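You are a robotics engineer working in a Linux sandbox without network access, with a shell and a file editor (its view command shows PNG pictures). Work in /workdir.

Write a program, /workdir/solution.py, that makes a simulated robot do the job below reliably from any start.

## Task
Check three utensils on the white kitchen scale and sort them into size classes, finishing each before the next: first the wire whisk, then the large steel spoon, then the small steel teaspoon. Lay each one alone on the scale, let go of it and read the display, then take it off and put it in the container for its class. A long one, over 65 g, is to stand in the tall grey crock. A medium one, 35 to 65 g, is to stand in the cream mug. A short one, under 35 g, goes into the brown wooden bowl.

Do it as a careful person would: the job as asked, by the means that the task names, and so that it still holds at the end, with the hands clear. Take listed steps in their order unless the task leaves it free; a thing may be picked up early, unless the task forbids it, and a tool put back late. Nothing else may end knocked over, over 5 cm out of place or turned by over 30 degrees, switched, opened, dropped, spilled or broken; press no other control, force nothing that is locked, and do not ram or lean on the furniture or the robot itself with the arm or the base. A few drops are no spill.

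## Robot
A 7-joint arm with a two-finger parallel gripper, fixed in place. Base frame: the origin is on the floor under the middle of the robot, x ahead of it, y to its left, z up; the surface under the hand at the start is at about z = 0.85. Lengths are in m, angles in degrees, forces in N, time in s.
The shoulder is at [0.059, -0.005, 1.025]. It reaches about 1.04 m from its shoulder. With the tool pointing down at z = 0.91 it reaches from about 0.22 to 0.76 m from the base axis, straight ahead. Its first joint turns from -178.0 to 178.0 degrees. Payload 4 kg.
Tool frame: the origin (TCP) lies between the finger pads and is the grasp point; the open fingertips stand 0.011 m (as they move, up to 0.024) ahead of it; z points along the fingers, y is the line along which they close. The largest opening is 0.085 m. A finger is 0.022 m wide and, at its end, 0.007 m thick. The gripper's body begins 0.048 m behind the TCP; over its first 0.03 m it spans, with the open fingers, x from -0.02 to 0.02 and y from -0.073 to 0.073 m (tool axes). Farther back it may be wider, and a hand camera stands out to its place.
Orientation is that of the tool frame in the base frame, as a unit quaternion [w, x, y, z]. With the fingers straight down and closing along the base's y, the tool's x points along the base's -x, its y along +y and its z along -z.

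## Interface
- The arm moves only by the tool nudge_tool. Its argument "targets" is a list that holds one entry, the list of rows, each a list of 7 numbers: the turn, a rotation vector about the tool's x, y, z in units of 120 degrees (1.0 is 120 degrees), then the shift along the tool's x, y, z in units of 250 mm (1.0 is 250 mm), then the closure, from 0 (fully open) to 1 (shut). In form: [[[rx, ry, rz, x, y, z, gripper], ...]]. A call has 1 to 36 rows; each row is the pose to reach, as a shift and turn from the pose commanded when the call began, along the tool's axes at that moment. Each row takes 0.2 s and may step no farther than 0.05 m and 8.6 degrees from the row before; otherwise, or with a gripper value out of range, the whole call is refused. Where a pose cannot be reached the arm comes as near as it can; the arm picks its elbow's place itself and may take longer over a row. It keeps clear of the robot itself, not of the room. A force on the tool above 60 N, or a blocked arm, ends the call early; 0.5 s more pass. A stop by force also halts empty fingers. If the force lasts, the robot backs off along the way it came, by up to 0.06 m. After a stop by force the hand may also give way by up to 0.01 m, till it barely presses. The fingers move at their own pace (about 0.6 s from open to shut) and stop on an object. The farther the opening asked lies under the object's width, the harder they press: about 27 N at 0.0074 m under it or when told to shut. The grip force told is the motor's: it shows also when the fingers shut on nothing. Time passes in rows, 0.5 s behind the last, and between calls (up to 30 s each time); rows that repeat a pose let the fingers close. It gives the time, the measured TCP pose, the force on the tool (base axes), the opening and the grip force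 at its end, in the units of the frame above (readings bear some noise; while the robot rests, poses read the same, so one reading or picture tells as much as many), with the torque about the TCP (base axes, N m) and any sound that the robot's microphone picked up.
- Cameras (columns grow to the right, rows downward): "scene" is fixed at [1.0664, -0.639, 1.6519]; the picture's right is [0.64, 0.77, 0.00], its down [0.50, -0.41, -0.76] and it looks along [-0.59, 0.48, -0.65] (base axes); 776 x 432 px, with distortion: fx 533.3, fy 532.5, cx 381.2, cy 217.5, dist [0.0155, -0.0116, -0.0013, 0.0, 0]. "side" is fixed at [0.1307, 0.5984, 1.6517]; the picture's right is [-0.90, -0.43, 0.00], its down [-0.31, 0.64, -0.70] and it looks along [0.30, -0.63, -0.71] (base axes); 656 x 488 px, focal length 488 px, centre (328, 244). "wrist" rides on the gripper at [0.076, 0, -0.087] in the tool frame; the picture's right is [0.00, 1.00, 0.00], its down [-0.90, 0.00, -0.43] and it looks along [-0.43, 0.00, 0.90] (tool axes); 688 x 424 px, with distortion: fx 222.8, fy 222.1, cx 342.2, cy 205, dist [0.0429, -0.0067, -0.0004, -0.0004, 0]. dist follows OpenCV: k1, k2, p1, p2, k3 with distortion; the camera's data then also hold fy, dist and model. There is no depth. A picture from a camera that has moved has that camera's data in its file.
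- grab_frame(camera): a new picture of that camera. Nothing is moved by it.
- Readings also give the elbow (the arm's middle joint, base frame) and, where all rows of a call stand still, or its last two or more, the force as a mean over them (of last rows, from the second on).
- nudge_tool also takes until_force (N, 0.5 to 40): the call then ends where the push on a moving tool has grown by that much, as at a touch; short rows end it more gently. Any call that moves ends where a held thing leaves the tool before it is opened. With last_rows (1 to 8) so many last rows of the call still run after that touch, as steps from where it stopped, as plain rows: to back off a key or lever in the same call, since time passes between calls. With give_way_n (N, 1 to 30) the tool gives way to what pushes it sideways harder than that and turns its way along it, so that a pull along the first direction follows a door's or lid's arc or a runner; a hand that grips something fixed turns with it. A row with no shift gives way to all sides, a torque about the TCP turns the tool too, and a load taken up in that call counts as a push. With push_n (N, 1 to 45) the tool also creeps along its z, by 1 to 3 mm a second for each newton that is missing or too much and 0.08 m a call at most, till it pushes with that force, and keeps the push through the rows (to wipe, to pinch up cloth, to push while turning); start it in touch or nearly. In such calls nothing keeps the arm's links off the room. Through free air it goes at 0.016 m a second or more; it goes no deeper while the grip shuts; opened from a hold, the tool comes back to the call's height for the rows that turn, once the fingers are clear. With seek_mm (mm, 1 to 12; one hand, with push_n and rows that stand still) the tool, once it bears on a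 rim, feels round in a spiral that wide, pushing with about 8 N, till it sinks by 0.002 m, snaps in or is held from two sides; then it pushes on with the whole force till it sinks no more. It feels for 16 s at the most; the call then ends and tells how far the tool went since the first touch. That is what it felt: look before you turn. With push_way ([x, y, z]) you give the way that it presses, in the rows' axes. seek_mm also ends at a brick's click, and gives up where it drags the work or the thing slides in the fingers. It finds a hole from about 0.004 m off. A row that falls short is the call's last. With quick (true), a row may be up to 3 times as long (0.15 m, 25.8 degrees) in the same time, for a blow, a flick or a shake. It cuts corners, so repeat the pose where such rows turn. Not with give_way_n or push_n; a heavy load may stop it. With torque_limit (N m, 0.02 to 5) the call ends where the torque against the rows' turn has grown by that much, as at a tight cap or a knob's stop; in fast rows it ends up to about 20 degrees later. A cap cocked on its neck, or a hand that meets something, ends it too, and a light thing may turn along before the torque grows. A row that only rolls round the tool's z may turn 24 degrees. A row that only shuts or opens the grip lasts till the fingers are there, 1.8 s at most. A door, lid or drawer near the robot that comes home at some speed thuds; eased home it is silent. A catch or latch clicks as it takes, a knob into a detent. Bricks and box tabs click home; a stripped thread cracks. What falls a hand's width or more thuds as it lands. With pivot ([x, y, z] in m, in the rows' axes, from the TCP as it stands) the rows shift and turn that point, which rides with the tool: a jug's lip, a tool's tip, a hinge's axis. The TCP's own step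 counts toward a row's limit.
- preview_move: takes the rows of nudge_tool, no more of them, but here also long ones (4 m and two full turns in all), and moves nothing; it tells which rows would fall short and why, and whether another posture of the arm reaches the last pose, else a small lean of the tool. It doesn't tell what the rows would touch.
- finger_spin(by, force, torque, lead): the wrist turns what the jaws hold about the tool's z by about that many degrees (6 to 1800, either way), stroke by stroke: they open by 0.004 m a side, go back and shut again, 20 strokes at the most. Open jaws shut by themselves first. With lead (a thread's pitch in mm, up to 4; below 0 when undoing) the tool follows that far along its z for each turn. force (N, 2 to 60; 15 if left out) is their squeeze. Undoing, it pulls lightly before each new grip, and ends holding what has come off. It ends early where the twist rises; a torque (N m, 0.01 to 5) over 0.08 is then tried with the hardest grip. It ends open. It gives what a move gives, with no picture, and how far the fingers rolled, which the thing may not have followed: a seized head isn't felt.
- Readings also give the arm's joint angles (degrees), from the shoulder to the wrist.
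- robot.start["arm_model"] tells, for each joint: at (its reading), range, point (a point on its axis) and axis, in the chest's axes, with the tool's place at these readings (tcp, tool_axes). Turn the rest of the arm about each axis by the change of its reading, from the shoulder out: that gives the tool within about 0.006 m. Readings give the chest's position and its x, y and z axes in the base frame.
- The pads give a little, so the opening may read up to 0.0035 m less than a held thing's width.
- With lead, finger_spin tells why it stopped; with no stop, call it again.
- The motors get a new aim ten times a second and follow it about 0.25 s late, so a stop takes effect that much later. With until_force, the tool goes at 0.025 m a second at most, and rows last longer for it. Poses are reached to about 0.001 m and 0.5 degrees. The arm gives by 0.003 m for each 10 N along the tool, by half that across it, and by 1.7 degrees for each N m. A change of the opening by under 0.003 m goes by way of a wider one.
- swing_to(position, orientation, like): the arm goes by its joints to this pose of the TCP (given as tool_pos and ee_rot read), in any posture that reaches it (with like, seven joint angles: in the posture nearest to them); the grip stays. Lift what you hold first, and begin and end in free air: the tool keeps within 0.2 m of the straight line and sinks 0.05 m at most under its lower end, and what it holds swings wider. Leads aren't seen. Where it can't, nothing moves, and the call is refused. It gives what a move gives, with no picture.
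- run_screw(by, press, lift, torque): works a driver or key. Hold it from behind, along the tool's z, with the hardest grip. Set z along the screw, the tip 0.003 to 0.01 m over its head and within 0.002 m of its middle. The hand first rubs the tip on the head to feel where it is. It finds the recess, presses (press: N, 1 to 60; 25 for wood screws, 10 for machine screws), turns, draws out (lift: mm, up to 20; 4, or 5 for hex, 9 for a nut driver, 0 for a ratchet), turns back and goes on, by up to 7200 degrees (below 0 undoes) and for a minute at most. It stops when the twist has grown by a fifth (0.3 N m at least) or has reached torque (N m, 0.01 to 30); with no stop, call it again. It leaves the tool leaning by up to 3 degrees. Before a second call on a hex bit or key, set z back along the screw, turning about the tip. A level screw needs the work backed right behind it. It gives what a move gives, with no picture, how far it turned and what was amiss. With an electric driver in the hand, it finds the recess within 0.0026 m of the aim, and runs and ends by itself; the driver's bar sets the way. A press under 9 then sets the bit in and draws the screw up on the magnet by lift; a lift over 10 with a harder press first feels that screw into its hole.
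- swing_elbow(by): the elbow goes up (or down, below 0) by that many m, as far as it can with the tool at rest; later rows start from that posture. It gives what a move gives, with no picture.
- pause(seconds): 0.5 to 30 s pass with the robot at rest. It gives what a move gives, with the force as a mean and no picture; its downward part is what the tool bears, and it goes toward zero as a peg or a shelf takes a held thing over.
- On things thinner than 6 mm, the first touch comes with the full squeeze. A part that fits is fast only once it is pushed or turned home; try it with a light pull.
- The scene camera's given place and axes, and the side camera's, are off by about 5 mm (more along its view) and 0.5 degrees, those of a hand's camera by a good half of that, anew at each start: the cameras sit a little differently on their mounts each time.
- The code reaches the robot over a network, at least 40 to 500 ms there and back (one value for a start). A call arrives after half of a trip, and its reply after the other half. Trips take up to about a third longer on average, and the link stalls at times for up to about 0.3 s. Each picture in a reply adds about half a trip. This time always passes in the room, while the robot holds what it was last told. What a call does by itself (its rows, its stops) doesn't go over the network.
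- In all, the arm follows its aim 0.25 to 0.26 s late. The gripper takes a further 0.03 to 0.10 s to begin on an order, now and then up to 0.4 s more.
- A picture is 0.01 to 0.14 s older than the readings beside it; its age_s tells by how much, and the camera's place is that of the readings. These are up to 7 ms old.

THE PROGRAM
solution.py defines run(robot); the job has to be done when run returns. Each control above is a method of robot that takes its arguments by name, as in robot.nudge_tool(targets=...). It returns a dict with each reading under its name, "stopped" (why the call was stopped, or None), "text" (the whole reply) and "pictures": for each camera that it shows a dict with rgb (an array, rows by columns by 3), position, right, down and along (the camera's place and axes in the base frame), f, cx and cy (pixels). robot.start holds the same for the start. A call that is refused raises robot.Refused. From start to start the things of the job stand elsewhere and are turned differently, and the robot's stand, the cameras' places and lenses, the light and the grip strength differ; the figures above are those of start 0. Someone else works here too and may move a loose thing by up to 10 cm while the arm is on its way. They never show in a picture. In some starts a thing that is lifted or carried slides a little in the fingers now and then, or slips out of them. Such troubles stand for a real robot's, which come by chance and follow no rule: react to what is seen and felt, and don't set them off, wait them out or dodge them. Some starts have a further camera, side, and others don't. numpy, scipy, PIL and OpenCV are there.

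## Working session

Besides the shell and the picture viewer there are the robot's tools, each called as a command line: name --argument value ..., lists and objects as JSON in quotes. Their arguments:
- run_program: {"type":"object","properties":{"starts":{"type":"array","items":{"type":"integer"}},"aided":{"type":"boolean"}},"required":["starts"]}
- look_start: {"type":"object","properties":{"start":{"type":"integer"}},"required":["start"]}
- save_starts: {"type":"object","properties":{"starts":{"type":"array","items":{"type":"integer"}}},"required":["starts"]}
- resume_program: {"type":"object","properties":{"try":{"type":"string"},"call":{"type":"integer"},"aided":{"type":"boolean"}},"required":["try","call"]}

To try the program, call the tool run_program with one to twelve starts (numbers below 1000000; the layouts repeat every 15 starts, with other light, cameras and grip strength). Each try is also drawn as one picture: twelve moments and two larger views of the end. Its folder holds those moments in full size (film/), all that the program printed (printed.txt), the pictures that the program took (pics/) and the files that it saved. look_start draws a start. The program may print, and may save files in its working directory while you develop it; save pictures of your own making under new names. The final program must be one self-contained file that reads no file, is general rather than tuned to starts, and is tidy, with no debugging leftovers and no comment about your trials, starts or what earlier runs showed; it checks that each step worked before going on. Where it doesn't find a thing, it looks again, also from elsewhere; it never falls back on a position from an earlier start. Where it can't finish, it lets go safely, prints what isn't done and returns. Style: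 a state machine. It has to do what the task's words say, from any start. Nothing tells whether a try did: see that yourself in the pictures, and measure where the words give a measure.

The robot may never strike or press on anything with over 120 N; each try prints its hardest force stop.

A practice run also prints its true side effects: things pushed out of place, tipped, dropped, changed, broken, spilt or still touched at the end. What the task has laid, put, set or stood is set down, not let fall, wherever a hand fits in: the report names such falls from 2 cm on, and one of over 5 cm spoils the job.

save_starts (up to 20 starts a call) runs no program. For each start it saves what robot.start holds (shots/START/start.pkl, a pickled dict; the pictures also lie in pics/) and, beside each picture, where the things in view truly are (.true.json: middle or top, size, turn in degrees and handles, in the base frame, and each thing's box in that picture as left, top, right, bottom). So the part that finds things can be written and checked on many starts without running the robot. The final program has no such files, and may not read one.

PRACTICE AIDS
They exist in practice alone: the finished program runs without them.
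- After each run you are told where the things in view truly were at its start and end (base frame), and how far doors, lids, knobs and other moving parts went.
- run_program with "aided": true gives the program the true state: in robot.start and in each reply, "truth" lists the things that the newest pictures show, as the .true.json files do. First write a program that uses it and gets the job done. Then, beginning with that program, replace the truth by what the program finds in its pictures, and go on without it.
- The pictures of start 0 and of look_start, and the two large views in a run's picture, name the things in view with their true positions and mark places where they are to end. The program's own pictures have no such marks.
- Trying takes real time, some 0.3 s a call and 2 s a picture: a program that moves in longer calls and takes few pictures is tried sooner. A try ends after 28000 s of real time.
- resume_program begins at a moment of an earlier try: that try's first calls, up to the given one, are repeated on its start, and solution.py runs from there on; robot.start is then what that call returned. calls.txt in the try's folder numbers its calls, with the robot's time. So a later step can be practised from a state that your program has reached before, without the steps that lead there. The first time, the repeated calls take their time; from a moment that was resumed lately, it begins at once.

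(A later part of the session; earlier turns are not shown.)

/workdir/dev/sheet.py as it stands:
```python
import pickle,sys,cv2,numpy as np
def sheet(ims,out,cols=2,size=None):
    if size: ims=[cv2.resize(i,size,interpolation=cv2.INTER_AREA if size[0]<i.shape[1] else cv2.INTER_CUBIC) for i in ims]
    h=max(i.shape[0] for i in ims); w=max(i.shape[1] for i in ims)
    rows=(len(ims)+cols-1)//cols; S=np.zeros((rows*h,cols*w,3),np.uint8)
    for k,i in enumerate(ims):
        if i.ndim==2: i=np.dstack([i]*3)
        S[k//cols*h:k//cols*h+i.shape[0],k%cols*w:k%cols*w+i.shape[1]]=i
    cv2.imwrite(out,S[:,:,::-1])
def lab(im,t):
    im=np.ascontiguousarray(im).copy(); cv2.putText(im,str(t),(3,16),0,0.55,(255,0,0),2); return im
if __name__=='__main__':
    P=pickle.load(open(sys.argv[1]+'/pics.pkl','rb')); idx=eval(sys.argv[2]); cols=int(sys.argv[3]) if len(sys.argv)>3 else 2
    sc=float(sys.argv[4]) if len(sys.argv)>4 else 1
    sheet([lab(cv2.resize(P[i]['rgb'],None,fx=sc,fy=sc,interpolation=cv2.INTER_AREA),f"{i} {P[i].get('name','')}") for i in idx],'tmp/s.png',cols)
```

View /workdir/tmp/s.png

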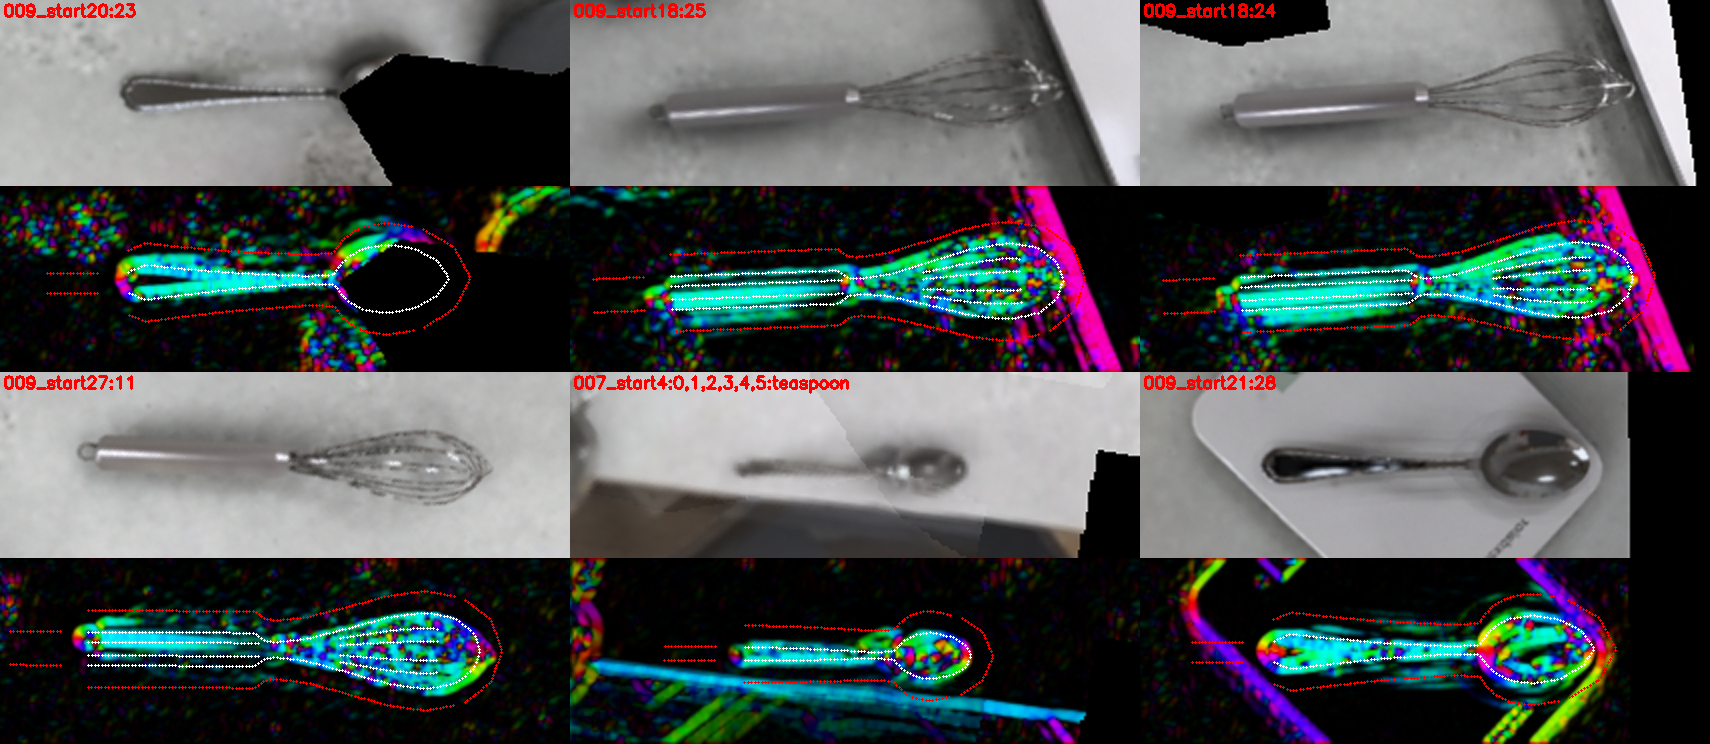

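```bash
cd /workdir; ls; ls dev dev/tmp; cat b_aided.sh; cat dev/a_head.py dev/b1_view.py
```

```text
b_aided.sh
dev
pics
runs
shots
solution.py
start0
tmp
dev:
a_head.py
b1_view.py
b2_find.py
b_vision.py
c_arm.py
d_job.py
data.py
exp1.py
exp2.py
kin.py
mot0.py
sheet.py
show.py
y_log.py
z_truth.py
cd /workdir/dev; cat a_head.py b1_view.py c_arm.py d_job.py y_log.py z_truth.py > ../solution.py
"""Weigh a whisk, a tablespoon and a teaspoon and sort them by what the scale shows.

Lengths are in metres and angles in radians. A pose is a 4 x 4 matrix in the base frame. The own
frame of a utensil or of the scale lies under its middle, on the surface that bears it, with z up
and x towards the utensil's head or away from the scale's display.
"""
from dataclasses import dataclass
from itertools import product

import cv2
import numpy as np
from scipy import fft, ndimage, optimize
from scipy.spatial.transform import Rotation

rad = np.radians
UP = np.array([0.0, 0.0, 1.0])
COUNTER_Z = 0.85


@dataclass(frozen=True)
class Utensil:
    name: str
    outline: tuple      # (x, half width, height of the edge) from the handle's end to the tip
    neck_x: float       # where the head begins
    grip_x: float       # where the fingers take the handle
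    grip_width: float   # of the handle there
    thickness: float    # of the handle there
    grip_tilt: float    # lean of the hand towards the head when it is to be stood up

    def height_at(self, x):
        xs, _, heights = np.array(self.outline).T
        return np.interp(x, xs, heights)

    @property
    def tip(self):
        return np.array([self.outline[-1][0], 0.0, self.outline[-1][2]])


@dataclass(frozen=True)
class Vessel:
    name: str
    radius: float       # of the rim's outer edge
    wall: float
    height: float
    handle: float       # how far it stands out
    lean: float         # from upright, of a utensil as it is set down in it
    tip_offset: float   # of the utensil's tip from the middle of the floor


WHISK = Utensil("whisk", (
    (-0.113, 0.0, 0.010), (-0.111, 0.010, 0.010), (-0.007, 0.010, 0.016), (-0.005, 0.0055, 0.016),
    (0.003, 0.0045, 0.017), (0.020, 0.0065, 0.018), (0.045, 0.013, 0.020), (0.070, 0.020, 0.022),
    (0.092, 0.023, 0.023), (0.110, 0.0195, 0.024), (0.121, 0.011, 0.024), (0.125, 0.0, 0.024)),
    0.020, -0.075, 0.020, 0.020, rad(12))
TABLESPOON = Utensil("tablespoon", (
    (-0.098, 0.0, 0.003), (-0.094, 0.006, 0.003), (-0.083, 0.0105, 0.003), (-0.062, 0.008, 0.006),
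    (-0.030, 0.0048, 0.011), (0.015, 0.0022, 0.016), (0.030, 0.003, 0.011), (0.037, 0.0125, 0.010),
    (0.048, 0.0185, 0.010), (0.062, 0.0205, 0.011), (0.078, 0.018, 0.012), (0.092, 0.0105, 0.013),
    (0.099, 0.0, 0.014)),
    0.030, -0.040, 0.014, 0.003, 0.0)
TEASPOON = Utensil("teaspoon", (
    (-0.070, 0.0, 0.002), (-0.067, 0.0042, 0.002), (-0.030, 0.0035, 0.007), (0.012, 0.0018, 0.011),
    (0.023, 0.0025, 0.008), (0.030, 0.0095, 0.007), (0.037, 0.0128, 0.007), (0.045, 0.014, 0.008),
    (0.058, 0.0115, 0.009), (0.066, 0.007, 0.010), (0.070, 0.0, 0.010)),
    0.023, -0.030, 0.008, 0.0025, 0.0)
UTENSILS = (WHISK, TABLESPOON, TEASPOON)

CROCK = Vessel("crock", 0.0615, 0.006, 0.160, 0.0, rad(20), 0.020)
MUG = Vessel("mug", 0.039, 0.004, 0.095, 0.035, rad(21), 0.014)
BOWL = Vessel("bowl", 0.077, 0.005, 0.063, 0.0, rad(56), 0.026)
VESSELS = (CROCK, MUG, BOWL)
VESSEL_FLOOR = 0.010

SCALE_SIZE = (0.220, 0.170)
SCALE_HEIGHT = 0.018
PAN_X = 0.018
DISPLAY_X, DISPLAY_SIZE = -0.086, (0.024, 0.060)
BUTTON_Y, BUTTON_RADIUS = -0.055, 0.009


def vessel_for(grams):
    return CROCK if grams > 65 else MUG if grams >= 35 else BOWL


# ---------------------------------------------------------------- geometry

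def pose(position=(0, 0, 0), yaw=0.0, pitch=0.0, roll=0.0):
    """A frame turned about z by yaw, then about its own y by pitch and its own x by roll."""
    T = np.eye(4)
    T[:3, :3] = Rotation.from_euler("ZYX", [yaw, pitch, roll]).as_matrix()
    T[:3, 3] = position
    return T


def hand_pose(position, yaw, pitch=0.0, roll=0.0):
    """Fingers down with the camera on the side of yaw, then swung up towards that side by pitch."""
    return pose(position, yaw + np.pi, np.pi + pitch, roll)


def moved(T, shift):
    T = T.copy()
    T[:3, 3] += shift
    return T


def apply(T, points):
    return np.asarray(points, float) @ T[:3, :3].T + T[:3, 3]


def heading(angle):
    return np.array([np.cos(angle), np.sin(angle), 0.0])


def yaw_of(T):
    return np.arctan2(T[1, 0], T[0, 0])


def wrap(angle):
    return (angle + np.pi) % (2 * np.pi) - np.pi


def apart(A, B):
    """The level distance between two poses."""
    return np.linalg.norm((A - B)[:2, 3])


def difference(A, B):
    """Shift and rotation vector that lead from pose A to pose B, in A's axes."""
    D = np.linalg.inv(A) @ B
    return D[:3, 3], Rotation.from_matrix(D[:3, :3]).as_rotvec()


def close_to(A, B, distance, angle):
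    shift, turn = difference(A, B)
    return np.linalg.norm(shift) <= distance and np.linalg.norm(turn) <= angle


def line(A, B, step, turn_step):
    """Evenly spaced poses after A up to B."""
    shift, turn = difference(A, B)
    count = max(1, int(np.ceil(max(np.linalg.norm(shift) / step, np.linalg.norm(turn) / turn_step))))
    poses = []
    for part in np.arange(1, count + 1) / count:
        D = np.eye(4)
        D[:3, :3] = Rotation.from_rotvec(part * turn).as_matrix()
        D[:3, 3] = part * shift
        poses.append(A @ D)
    return poses


# ---------------------------------------------------------------- pictures

# The left finger's outline in the wrist picture, with the hand shut and fully open.
FINGER_SHUT = np.array([(352, 218), (308, 218), (292, 260), (240, 268), (20, 424), (352, 424), (352, 320), (352, 280)])
FINGER_OPEN = np.array([(272, 228), (232, 228), (168, 286), (94, 302), (-50, 424), (276, 424), (256, 326), (276, 280)])
# The edges of an open finger's pad that stand against the background, in the tool frame.
PAD_EDGES = np.array([(0.0095, 0.048, 0.010), (0.0095, 0.042, 0.010), (-0.0095, 0.042, 0.010), (-0.0095, 0.042, -0.024)])


class View:
    """A picture with its camera. The wrist camera's own hand is masked out."""

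    def __init__(self, picture, opening=None):
        self.position = np.array(picture["position"], float)
        self.axes = np.array([picture["right"], picture["down"], picture["along"]], float)
        self.focal = np.array([picture["f"], picture.get("fy", picture["f"])])
        self.centre = np.array([picture["cx"], picture["cy"]])
        self.dist = np.array(picture.get("dist", np.zeros(5)), float)
        self.rgb = np.array(picture["rgb"], np.float32)
        self.clear = np.ones(self.rgb.shape[:2], np.float32)
        if opening is not None:
            left = FINGER_SHUT + (FINGER_OPEN - FINGER_SHUT) * np.clip(opening / 0.085, 0, 1)
            right = left * (-1, 1) + (2 * self.centre[0] + 3, 0)
            for finger in (left, right):
                cv2.fillPoly(self.clear, [finger.round().astype(np.int32)], 0)
            self.clear[346:, 230:460] = 0
        # The colour cast, from the nearly grey pixels, which are mostly counter.
        pixels = self.rgb[::4, ::4][self.clear[::4, ::4] > 0]
        high, low = pixels.max(axis=1), pixels.min(axis=1)
        grey = pixels[(high - low < 0.25 * high) & (high > 50) & (high < 245)]
        logs = np.log(grey + 8) if len(grey) > 200 else np.zeros((1, 3))
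        self.cast = np.median(logs - logs.mean(axis=1, keepdims=True), axis=0).astype(np.float32)

    def project(self, points):
        """Pixel columns and rows of points, and the length that a pixel covers there."""
        x, y, depth = np.moveaxis((np.asarray(points) - self.position) @ self.axes.T, -1, 0)
        ahead = depth > 0.45 * np.hypot(x, y)
        depth = np.where(ahead, depth, 1.0)
        x, y = x / depth, y / depth
        k1, k2, p1, p2, k3 = self.dist
        r2 = x * x + y * y
        radial = 1 + r2 * (k1 + r2 * (k2 + r2 * k3))
        u = self.focal[0] * (x * radial + 2 * p1 * x * y + p2 * (r2 + 2 * x * x)) + self.centre[0]
        v = self.focal[1] * (y * radial + p1 * (r2 + 2 * y * y) + 2 * p2 * x * y) + self.centre[1]
        return np.where(ahead, u - 0.5, -9), np.where(ahead, v - 0.5, -9), depth / self.focal[0]

    def hide(self, spheres):
        """Mask out what spheres (x, y, z, radius) in the base frame cover."""
        for u, v, pixel, radius in zip(*self.project(spheres[:, :3]), spheres[:, 3]):
            if (u, v) != (-9, -9):
                cv2.circle(self.clear, (int(u), int(v)), int(radius / pixel) + 3, 0, -1)

    def sample(self, points):
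        """Log colours, free of the cast, at a 2-D array of points, and how well each is seen."""
        u, v, pixel = (a.astype(np.float32) for a in self.project(points))
        colours = cv2.remap(self.rgb, u, v, cv2.INTER_LINEAR, borderMode=cv2.BORDER_REPLICATE)
        seen = cv2.remap(self.clear, u, v, cv2.INTER_LINEAR) > 0.99
        ray = self.position - points
        steepness = np.abs(ray[..., 2]) / np.linalg.norm(ray, axis=-1)
        return np.log(colours + 8) - self.cast, (seen * steepness ** 2 * (0.002 / pixel) ** 2).astype(np.float32)


def mount_error(views, tool):
    """How far the wrist camera sits from its given place (tool axes), by where it sees the open fingers.

    The views have different backgrounds; the tool's pose is that of the first.
    """
    grey = np.sqrt(np.median([view.rgb.mean(axis=2) for view in views], axis=0))
    slope_v, slope_u = np.gradient(ndimage.gaussian_filter(grey, 0.7))
    pad = np.array([np.linspace(a, b, 14)[1:-1] for a, b in zip(PAD_EDGES, PAD_EDGES[1:])])
    pads = np.array([pad, pad * (1, -1, 1)])

    def misfit(shift):
        u, v, _ = views[0].project(apply(tool, pads - shift))
        du, dv = np.gradient(u, axis=2), np.gradient(v, axis=2)
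        across = (ndimage.map_coordinates(slope_u, [v, u], order=1) * dv
                  - ndimage.map_coordinates(slope_v, [v, u], order=1) * du) / np.hypot(du, dv)
        return (across[0] - across[1]).mean()

    start = min(np.mgrid[-6:7, -6:7, -7:8].reshape(3, -1).T * 0.0015, key=misfit)
    found = optimize.minimize(misfit, start, method="Nelder-Mead",
                              options={"initial_simplex": start + 0.0007 * np.eye(4, 3, -1), "xatol": 1e-4})
    return found.x if found.fun < -1.2 else np.zeros(3)


def grid(T, half_x, half_y, step):
    """Points on the xy plane of frame T: rows run along its y, columns along its x."""
    xs, ys = (np.arange(-round(half / step), round(half / step) + 1) * step for half in (half_x, half_y))
    return apply(T, np.dstack([*np.meshgrid(xs, ys), np.zeros((len(ys), len(xs)))]))

ls: cannot access 'dev/tmp': No such file or directory
```

```bash
cd /workdir; cat dev/b2_find.py; cat dev/z_truth.py dev/y_log.py dev/data.py
```

```text
# ---------------------------------------------------------------- finding things by their edges

EDGE_SLOPE = 0.02           # change of log brightness per map cell that counts as half an edge
WORK_AREA = pose((0.45, 0.05, COUNTER_Z)), 0.55, 0.85
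HERE = np.zeros(3)
ALL_TURNS = rad(np.arange(0, 360, 4))


def edges_along(corners, part, sign=1, spacing=0.002):
    """Rows (x, y, angle of the normal, part, sign) along a line. A negative sign marks edges that must not be."""
    corners = np.array(corners, float)
    run = np.r_[0, np.cumsum(np.linalg.norm(np.diff(corners, axis=0), axis=1))]
    marks = np.linspace(0, run[-1], max(2, int(run[-1] / spacing)) + 1)
    ends = np.c_[np.interp(marks, run, corners[:, 0]), np.interp(marks, run, corners[:, 1])]
    dx, dy = np.diff(ends, axis=0).T
    return np.c_[(ends[1:] + ends[:-1]) / 2, np.arctan2(dy, dx) + np.pi / 2, np.full((len(dx), 2), (part, sign))]


def arc(centre, radius, start=0.0, end=2 * np.pi):
    angles = np.linspace(start, end, 24)
    return np.c_[centre[0] + radius * np.cos(angles), centre[1] + radius * np.sin(angles)]


def vessel_edges(vessel):
    """Both edges of the rim, in four quarters."""
    return np.vstack([edges_along(arc((0, 0), radius, k * np.pi / 2, (k + 1) * np.pi / 2), k)
                      for k in range(4) for radius in (vessel.radius, vessel.radius - vessel.wall)])


def scale_edges():
    """Parts: the long sides, the short sides, and the display with the button."""
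    x, y = np.array(SCALE_SIZE) / 2
    dx, dy = np.array(DISPLAY_SIZE) / 2
    edges = [edges_along(arc((DISPLAY_X, BUTTON_Y), BUTTON_RADIUS), 2, spacing=0.001)]
    for side in (-1, 1):
        edges += [edges_along([(0.018 - x, side * y), (x - 0.018, side * y)], 0),
                  edges_along([(side * x, 0.018 - y), (side * x, y - 0.018)], 1),
                  edges_along([(DISPLAY_X + side * dx, -dy), (DISPLAY_X + side * dx, dy)], 2),
                  edges_along([(DISPLAY_X - dx, side * dy), (DISPLAY_X + dx, side * dy)], 2)]
    return np.vstack(edges)


def utensil_edges(utensil):
    """Parts: the rear and the front of the handle, the two sides of the head, the tip, and a whisk's inner wires."""
    x, half, _ = np.array(utensil.outline).T
    middle, shoulder = (x[0] + utensil.neck_x) / 2, x[-3]

    def flank(start, end, side, share=1.0, margin=0.0):
        xs = np.linspace(start, end, 12)
        return np.c_[xs, side * (share * np.interp(xs, x, half) + margin)]

    edges = []
    for side, head in ((-1, 2), (1, 3)):
        for part, start, end in ((0, x[1], middle), (1, middle, utensil.neck_x), (head, utensil.neck_x, shoulder)):
            edges += [edges_along(flank(start, end, side), part),
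                      edges_along(flank(start, end, side, margin=CLEAR), part, -1)]
        tip = np.c_[x[-3:], side * half[-3:]]
        edges += [edges_along(tip, 4), edges_along(tip + CLEAR * np.array([(0.4, 0.9 * side), (0.8, 0.6 * side), (1, 0)]), 4, -1),
                  edges_along([(x[0] - 0.013, side * half[1]), (x[0] - 0.045, side * half[1])], 0, -1)]
        if utensil is WHISK:
            edges += [edges_along(flank(x[1], middle, side, 0.4), 0), edges_along(flank(middle, x[2], side, 0.4), 1)]
            edges += [edges_along(flank(utensil.neck_x + 0.02, shoulder - 0.01, side, share), 5) for share in (0.25, 0.6)]
    return np.vstack(edges)


CLEAR = 0.013
SOFT = 0.004
PENALTY = 0.7


def weights_of(edges):
    """Each part counts about alike, and what must not be there counts against it."""
    groups = (2 * edges[:, 3] + (edges[:, 4] < 0)).astype(int)
    return np.where(edges[:, 4] < 0, -PENALTY, 1) / np.bincount(groups)[groups]


class EdgeMap:
    """What some views show of a surface: its colours, and the strength and direction of its sharp edges.

    An edge is a complex number of size 0 to 1 with twice its normal's angle, so that it matches
    whether the thing is lighter or darker than its ground. A place on the map is (x, y, yaw).
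    """

    def __init__(self, views, T, half_x, half_y, step, relief=None):
        self.frame, self.step = T, step
        points = grid(T, half_x, half_y, step)
        self.middle = (np.array(points.shape[1::-1]) - 1) / 2
        if relief is not None:
            points[..., 2] += np.interp((np.arange(points.shape[1]) - self.middle[0]) * step, *relief)
        edges, colours, total = 0, 0, 0
        for view in views:
            colour, weight = view.sample(points)
            weight = cv2.erode(weight, np.ones((3, 3)))
            slope = (cv2.Sobel(colour, -1, 1, 0) + 1j * cv2.Sobel(colour, -1, 0, 1)) / 8
            soft = ndimage.gaussian_filter(slope, (SOFT / step, SOFT / step, 0))
            sharpness = np.clip(1 - (soft * slope.conj()).real / (np.abs(slope) ** 2 + 1e-9), 0, 1)
            slope *= sharpness
            tensor = ndimage.gaussian_filter((slope ** 2).mean(axis=2), 0.7)
            energy = ndimage.gaussian_filter((np.abs(slope) ** 2).mean(axis=2), 0.7)
            edges = edges + weight * tensor / (energy + EDGE_SLOPE ** 2)
            colours = colours + weight[..., None] * colour
            total = total + weight
        self.seen = (total > 0.02).astype(np.float32)
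        self.quality = total.sum() / max(self.seen.sum(), 1)
        self.edges = (edges / (total + 0.01)).astype(np.complex64)
        self.colours = colours / (total[..., None] + 1e-9)

    def at(self, layer, place, points):
        """A layer's values at points given about a place."""
        spots = (place[0] + 1j * place[1] + (points[:, 0] + 1j * points[:, 1]) * np.exp(1j * place[2])) / self.step
        return ndimage.map_coordinates(layer, [spots.imag + self.middle[1], spots.real + self.middle[0]], order=1)

    def agreement(self, edges, place):
        agreement = (self.at(self.edges, place, edges) * np.exp(-2j * (edges[:, 2] + place[2]))).real
        return np.where(edges[:, 4] < 0, np.maximum(agreement, 0), agreement)

    def in_sight(self, edges, place):
        """The share of each part that the views show."""
        return np.bincount(edges[:, 3].astype(int), np.maximum(weights_of(edges), 0) * self.at(self.seen, place, edges))

    def score(self, edges, place):
        """How well all the parts in sight fit, from 0 to 1."""
        seen = self.in_sight(edges, place)
        parts = np.bincount(edges[:, 3].astype(int), weights_of(edges) * self.agreement(edges, place))
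        self.parts = parts / np.maximum(seen, 0.3)
        return np.exp(np.log(np.maximum(self.parts[seen > 0.3], 0.03)).mean()) if (seen > 0.3).any() else 0.0

    def peaks(self, edges, turns):
        """The places at which the edges fit better than just around, the best first."""
        reach = int(np.hypot(edges[:, 0], edges[:, 1]).max() / self.step) + 2
        shape = [fft.next_fast_len(size + reach) for size in self.edges.shape]
        spectrum, weights = fft.fft2(self.edges, shape), weights_of(edges)
        best, best_turn = np.full(self.edges.shape, -1, np.float32), np.zeros(self.edges.shape)
        for turn in turns:
            spots = -(edges[:, 0] + 1j * edges[:, 1]) * np.exp(1j * turn) / self.step
            kernel = np.zeros(shape, np.complex64)
            np.add.at(kernel, (np.rint(spots.imag).astype(int), np.rint(spots.real).astype(int)),
                      weights * np.exp(-2j * (edges[:, 2] + turn)))
            score = fft.ifft2(spectrum * fft.fft2(kernel)).real[:best.shape[0], :best.shape[1]]
            best_turn[score > best] = turn
            best = np.maximum(best, score)
        tops = (best == ndimage.maximum_filter(best, int(0.016 / self.step) | 1)) & (best > 0.1)
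        rows, columns = np.nonzero(tops)
        return np.c_[(np.c_[columns, rows] - self.middle) * self.step, best_turn[tops]][np.argsort(-best[tops])]

    def settle(self, edges, place):
        """The nearby place with the best fit."""
        weights, unit = weights_of(edges), np.array([0.002, 0.002, 0.025])
        found = optimize.minimize(lambda d: -weights @ self.agreement(edges, place + d * unit), HERE,
                                  method="Nelder-Mead",
                                  options={"initial_simplex": np.eye(4, 3, -1), "xatol": 0.08, "fatol": 3e-3})
        return place + found.x * unit

    def tint(self, place, points):
        """How red and how yellow the surface is at points about a place."""
        points = points[self.at(self.seen, place, points) > 0.9]
        if not len(points):
            return 0.0, 0.0
        red, green, blue = (self.at(self.colours[..., k], place, points) for k in range(3))
        return np.median(red - green), np.median((red + green) / 2 - blue)

    def pose_at(self, place):
        return self.frame @ pose((place[0], place[1], 0), place[2])


def search(views, edges, height, turns, near, count, span=0.18):
    """Poses on the counter at which edges of that height may be: anywhere in reach, or about a pose."""
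    if near is None:
        (T, half_x, half_y), step = WORK_AREA, 0.0025
    else:
        T, step = pose((*near[:2, 3], COUNTER_Z)), 0.002
        half_x = half_y = span + np.hypot(edges[:, 0], edges[:, 1]).max()
    chart = EdgeMap(views, moved(T, UP * height), half_x, half_y, step)
    places = [place for place in chart.peaks(edges, turns)
              if (0.15 < np.hypot(*(T[:2, 3] + place[:2])) < 1.0 if near is None else np.hypot(*place[:2]) < span)]
    places = [place for place in places[:300] if chart.in_sight(edges, place).mean() > 0.6]
    places.sort(key=lambda place: -chart.score(edges, place))
    return [moved(chart.pose_at(place), -UP * height) for place in places[:count]]


def judge(views, edges, T, height, relief=None):
    """Fit edges near a pose in each view that shows them. Returns the mean score and pose."""
    half_x, half_y = np.abs(edges[:, :2]).max(axis=0) + 0.02
    fits = []
    for view in views:
        chart = EdgeMap([view], moved(T, UP * height), half_x, half_y, 0.0012, relief)
        seen = chart.in_sight(edges, HERE)
        if seen.mean() > 0.6 and seen.min() > 0.3:
            place = chart.settle(edges, HERE)
            fits.append((chart.score(edges, place), place, chart.quality * seen.mean()))
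            judge.parts = chart.parts
    if not fits:
        return 0.0, T
    scores, places, weights = (np.array(column) for column in zip(*fits))
    x, y, yaw = np.average(places, axis=0, weights=weights * scores ** 2)
    return np.average(scores, weights=weights), T @ pose((x, y, 0), yaw)


def utensil_fits(views, utensil, floor_under, near=None, count=6):
    """Scores and poses of the likeliest places of a utensil, the best first."""
    edges, (x, _, heights) = utensil_edges(utensil), np.array(utensil.outline).T
    height = heights[-4] + (0 if near is None else near[2, 3] - COUNTER_Z)
    fits = []
    for T in search(views, edges, height, ALL_TURNS, near, count):
        T = moved(T, UP * (floor_under(T) - T[2, 3]))
        fits.append(judge(views, edges, T, 0, (x, heights)))
    return sorted(fits, key=lambda fit: -fit[0])



NAMES={'crock':'utensil crock','mug':'mug','bowl':'wooden bowl'}
def _true(views,n):
    for v in views[::-1]:
        t=v.truth.get(n)
        if t:
            c=np.array(t['centre']); y=rad(t['yaw'])
            if n=='mug': c=c-0.019*heading(y)
            if n=='kitchen scale': y+=np.pi/2
            if n in('whisk','tablespoon','teaspoon'):
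                return None if t['foot_top_z'][1]-t['foot_top_z'][0]>0.06 else pose(np.r_[c[:2],0.868 if t['foot_top_z'][0]>0.86 else 0.85],y)
            return pose(np.r_[c[:2],0.85],y if n=='kitchen scale' else 0)
def find_scale(views,near=None): return _true(views,'kitchen scale')
def find_vessel(views,vessel,near=None): return _true(views,NAMES[vessel.name])
def likely_utensils(views,u,floor): T=_true(views,u.name); return [] if T is None else [T]
def find_utensil(view,u,floor,near): return _true([view],u.name)
def still_lying(view,u,T):
    X=_true([view],u.name); return X is not None and close_to(X,T,0.008,rad(6))
def read_display(view,scale):
    return sum(g for n,g in(('whisk',75),('tablespoon',46),('teaspoon',24)) if (T:=_true([view],n)) is not None and T[2,3]>0.86)
def inside_of(view,vessel,T): return [n for n in('whisk','tablespoon','teaspoon') if n in view.truth and view.truth[n]['tilt']>15 and np.linalg.norm(view.truth[n]['centre'][:2]-T[:2,3])<0.07]
def has_changed(a,b): return a!=b

import pickle,time,traceback,sys,builtins
LOG=open('log.txt','w')
def log(*a): builtins.print(*a,file=LOG,flush=True)
def print(*a): log('PRINT',*a); builtins.print(*a)
META=[]; LAST={}; JOB=[]
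def _caller():
    f=sys._getframe(2); n=[]
    while f and f.f_code.co_name!='run':
        n.append(f.f_code.co_name); f=f.f_back
    return '/'.join(x for x in n[::-1] if x not in('picture','look','wrapped','_picture','go','move','travel','<genexpr>'))
_pic=Arm.picture
def _picture(self,camera='wrist'):
    robot=self.robot; got={}
    class R:
        def grab_frame(s,camera): got['r']=robot.grab_frame(camera=camera); return got['r']
    self.robot=R()
    try: v=_pic(self,camera)
    finally: self.robot=robot
    r=got['r']; p=dict(r['pictures'][camera]); tr={t['name']:t for t in r.get('truth',[])}; v.truth=tr; job=JOB[0]
    k=len(META); v.index=k; cv2.imwrite(f'v{k:03d}.png',p.pop('rgb')[:,:,::-1]); tag=_caller()
    META.append(dict(p,tag=tag,cam=camera,truth=tr,opening=self.opening,tool=self.pose,utensil=job.utensil.name,held=job.held,t=self.reading['t'],lying=job.lying,scale=job.place.scale,vessels={a.name:b for a,b in job.place.vessels.items()},vessel=job.vessel and job.vessel.name)); pickle.dump(META,open('meta.pkl','wb'))
    log('  pic',k,tag,camera)
    for n,t in tr.items():
        if 'centre' not in t: continue
        c=np.array(t['centre'])
        if n in LAST and np.linalg.norm(c-LAST[n])>0.004: log('   MOVED',n,LAST[n],c,t['yaw'],t['tilt'])
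        LAST[n]=c
    return v
Arm.picture=_picture
_follow=Arm.follow
def _f(self,w,step=0.035,until_force=None):
    ok=_follow(self,w,step,until_force); r=self.reading
    log('  mv',_caller(),r['t'],np.round(r['tool_pos'],4),r['ft_force'],r['grip_width'],r['finger_force'],np.round(r['joint angles']).astype(int),'' if ok else 'dz %.4f '%(self.pose-w[-1])[2,3]+(r['stopped'] or 'SHORT '+r['text'][-200:])[:150 if not until_force else 40])
    return ok
Arm.follow=_f
_swing=Arm.swing
def _s(self,T,j):
    t0=self.reading['t']; j0=self.joints
    try: ok=_swing(self,T,j)
    except self.robot.Refused as e: log('  mv REFUSED',_caller(),T[:3,3].round(3),np.degrees(j).round(),e); raise
    r=self.reading
    log('  mv SW',_caller(),'%.1fs'%(r['t']-t0),'%.0f deg'%np.degrees(abs(j-j0).max()),np.round(r['tool_pos'],3),r['grip_width'],np.round(r['joint angles']).astype(int),'off %.0f'%np.degrees(abs(self.joints-j).max()),'%.1f'%(1000*np.linalg.norm((self.pose-T)[:3,3])),'' if ok else (r['stopped'] or 'SHORT '+r['text'][-200:]))
    return ok
Arm.swing=_s
def _wrap(name):
    f=getattr(Job,name)
    def wrapped(self):
        log('==',name,self.todo[0].name,'cpu %.1f'%time.process_time()); return f(self)
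    setattr(Job,name,wrapped)
for _n in 'survey choose check_scale locate pick lay weigh inspect stow confirm recover give_up'.split(): _wrap(_n)
def run(robot):
    try:
        JOB.append(Job(robot)); JOB[0].run(); log('END',JOB[0].arm.reading['t'])
    except Exception:
        log(traceback.format_exc()); print('CRASH')
import pickle,glob,cv2,numpy as np,sys
sys.path.insert(0,'/workdir/dev')
from sheet import sheet,lab
def load(*parts):
    ns={'__name__':'sol'}
    import types; m=types.ModuleType('sol'); sys.modules['sol']=m
    exec(compile(''.join(open('/workdir/dev/'+p+'.py').read() for p in parts),'sol','exec'),m.__dict__); return m
def runs(pat):
    out=[]
    for p in pat.split():
        out+=sorted(glob.glob('/workdir/runs/'+p+'*'),key=lambda d:int(d.split('start')[1].split('_')[0]))
    return out
def meta(d):
    M=pickle.load(open(d+'/meta.pkl','rb'))
    for i,m in enumerate(M): m['file']=f'{d}/v{i:03d}.png'; m['i']=i
    return M
MOUNT={}
def view(S,m,cal=True):
    p=dict(m,rgb=cv2.imread(m['file'])[:,:,::-1]); v=S.View(p,m['opening'] if m['cam']=='wrist' else None)
    if cal and m['cam']=='wrist':
        d=m['file'].rsplit('/',1)[0]
        if d not in MOUNT:
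            M=[x for x in meta(d) if x['cam']=='wrist'][:6]; MOUNT[d]=S.mount_error([view(S,x,False) for x in M],M[0]['tool'])
        v.position=v.position+m['tool'][:3,:3]@MOUNT[d]
    if m.get('held') is not None and m['cam']=='wrist' and hasattr(S,'utensil_spheres'):
        u=[u for u in S.UTENSILS if u.name==m['utensil']][0]; v.hide(S.utensil_spheres(u,m['tool']@m['held']))
    v.hide(np.array([(0.06,0,z,0.06) for z in np.arange(0.76,1.15,0.03)]+[(-0.05,0.165,z,0.04) for z in np.arange(0.76,1.3,0.03)]))
    return v
def true_pose(S,m,n):
    t=m['truth'].get(n)
    if t is None: return None
    c=np.array(t['centre']); y=np.radians(t['yaw'])
    if n=='mug': c=c-0.019*S.heading(y)
    if n=='kitchen scale': y+=np.pi/2
    return S.pose(np.r_[c[:2],0.868 if c[2]>0.8735 and n in('teaspoon','tablespoon') or c[2]>0.878 and n=='whisk' else 0.85],y)
def u8(l): return np.clip(np.exp(l)-8,0,255).astype(np.uint8)
```

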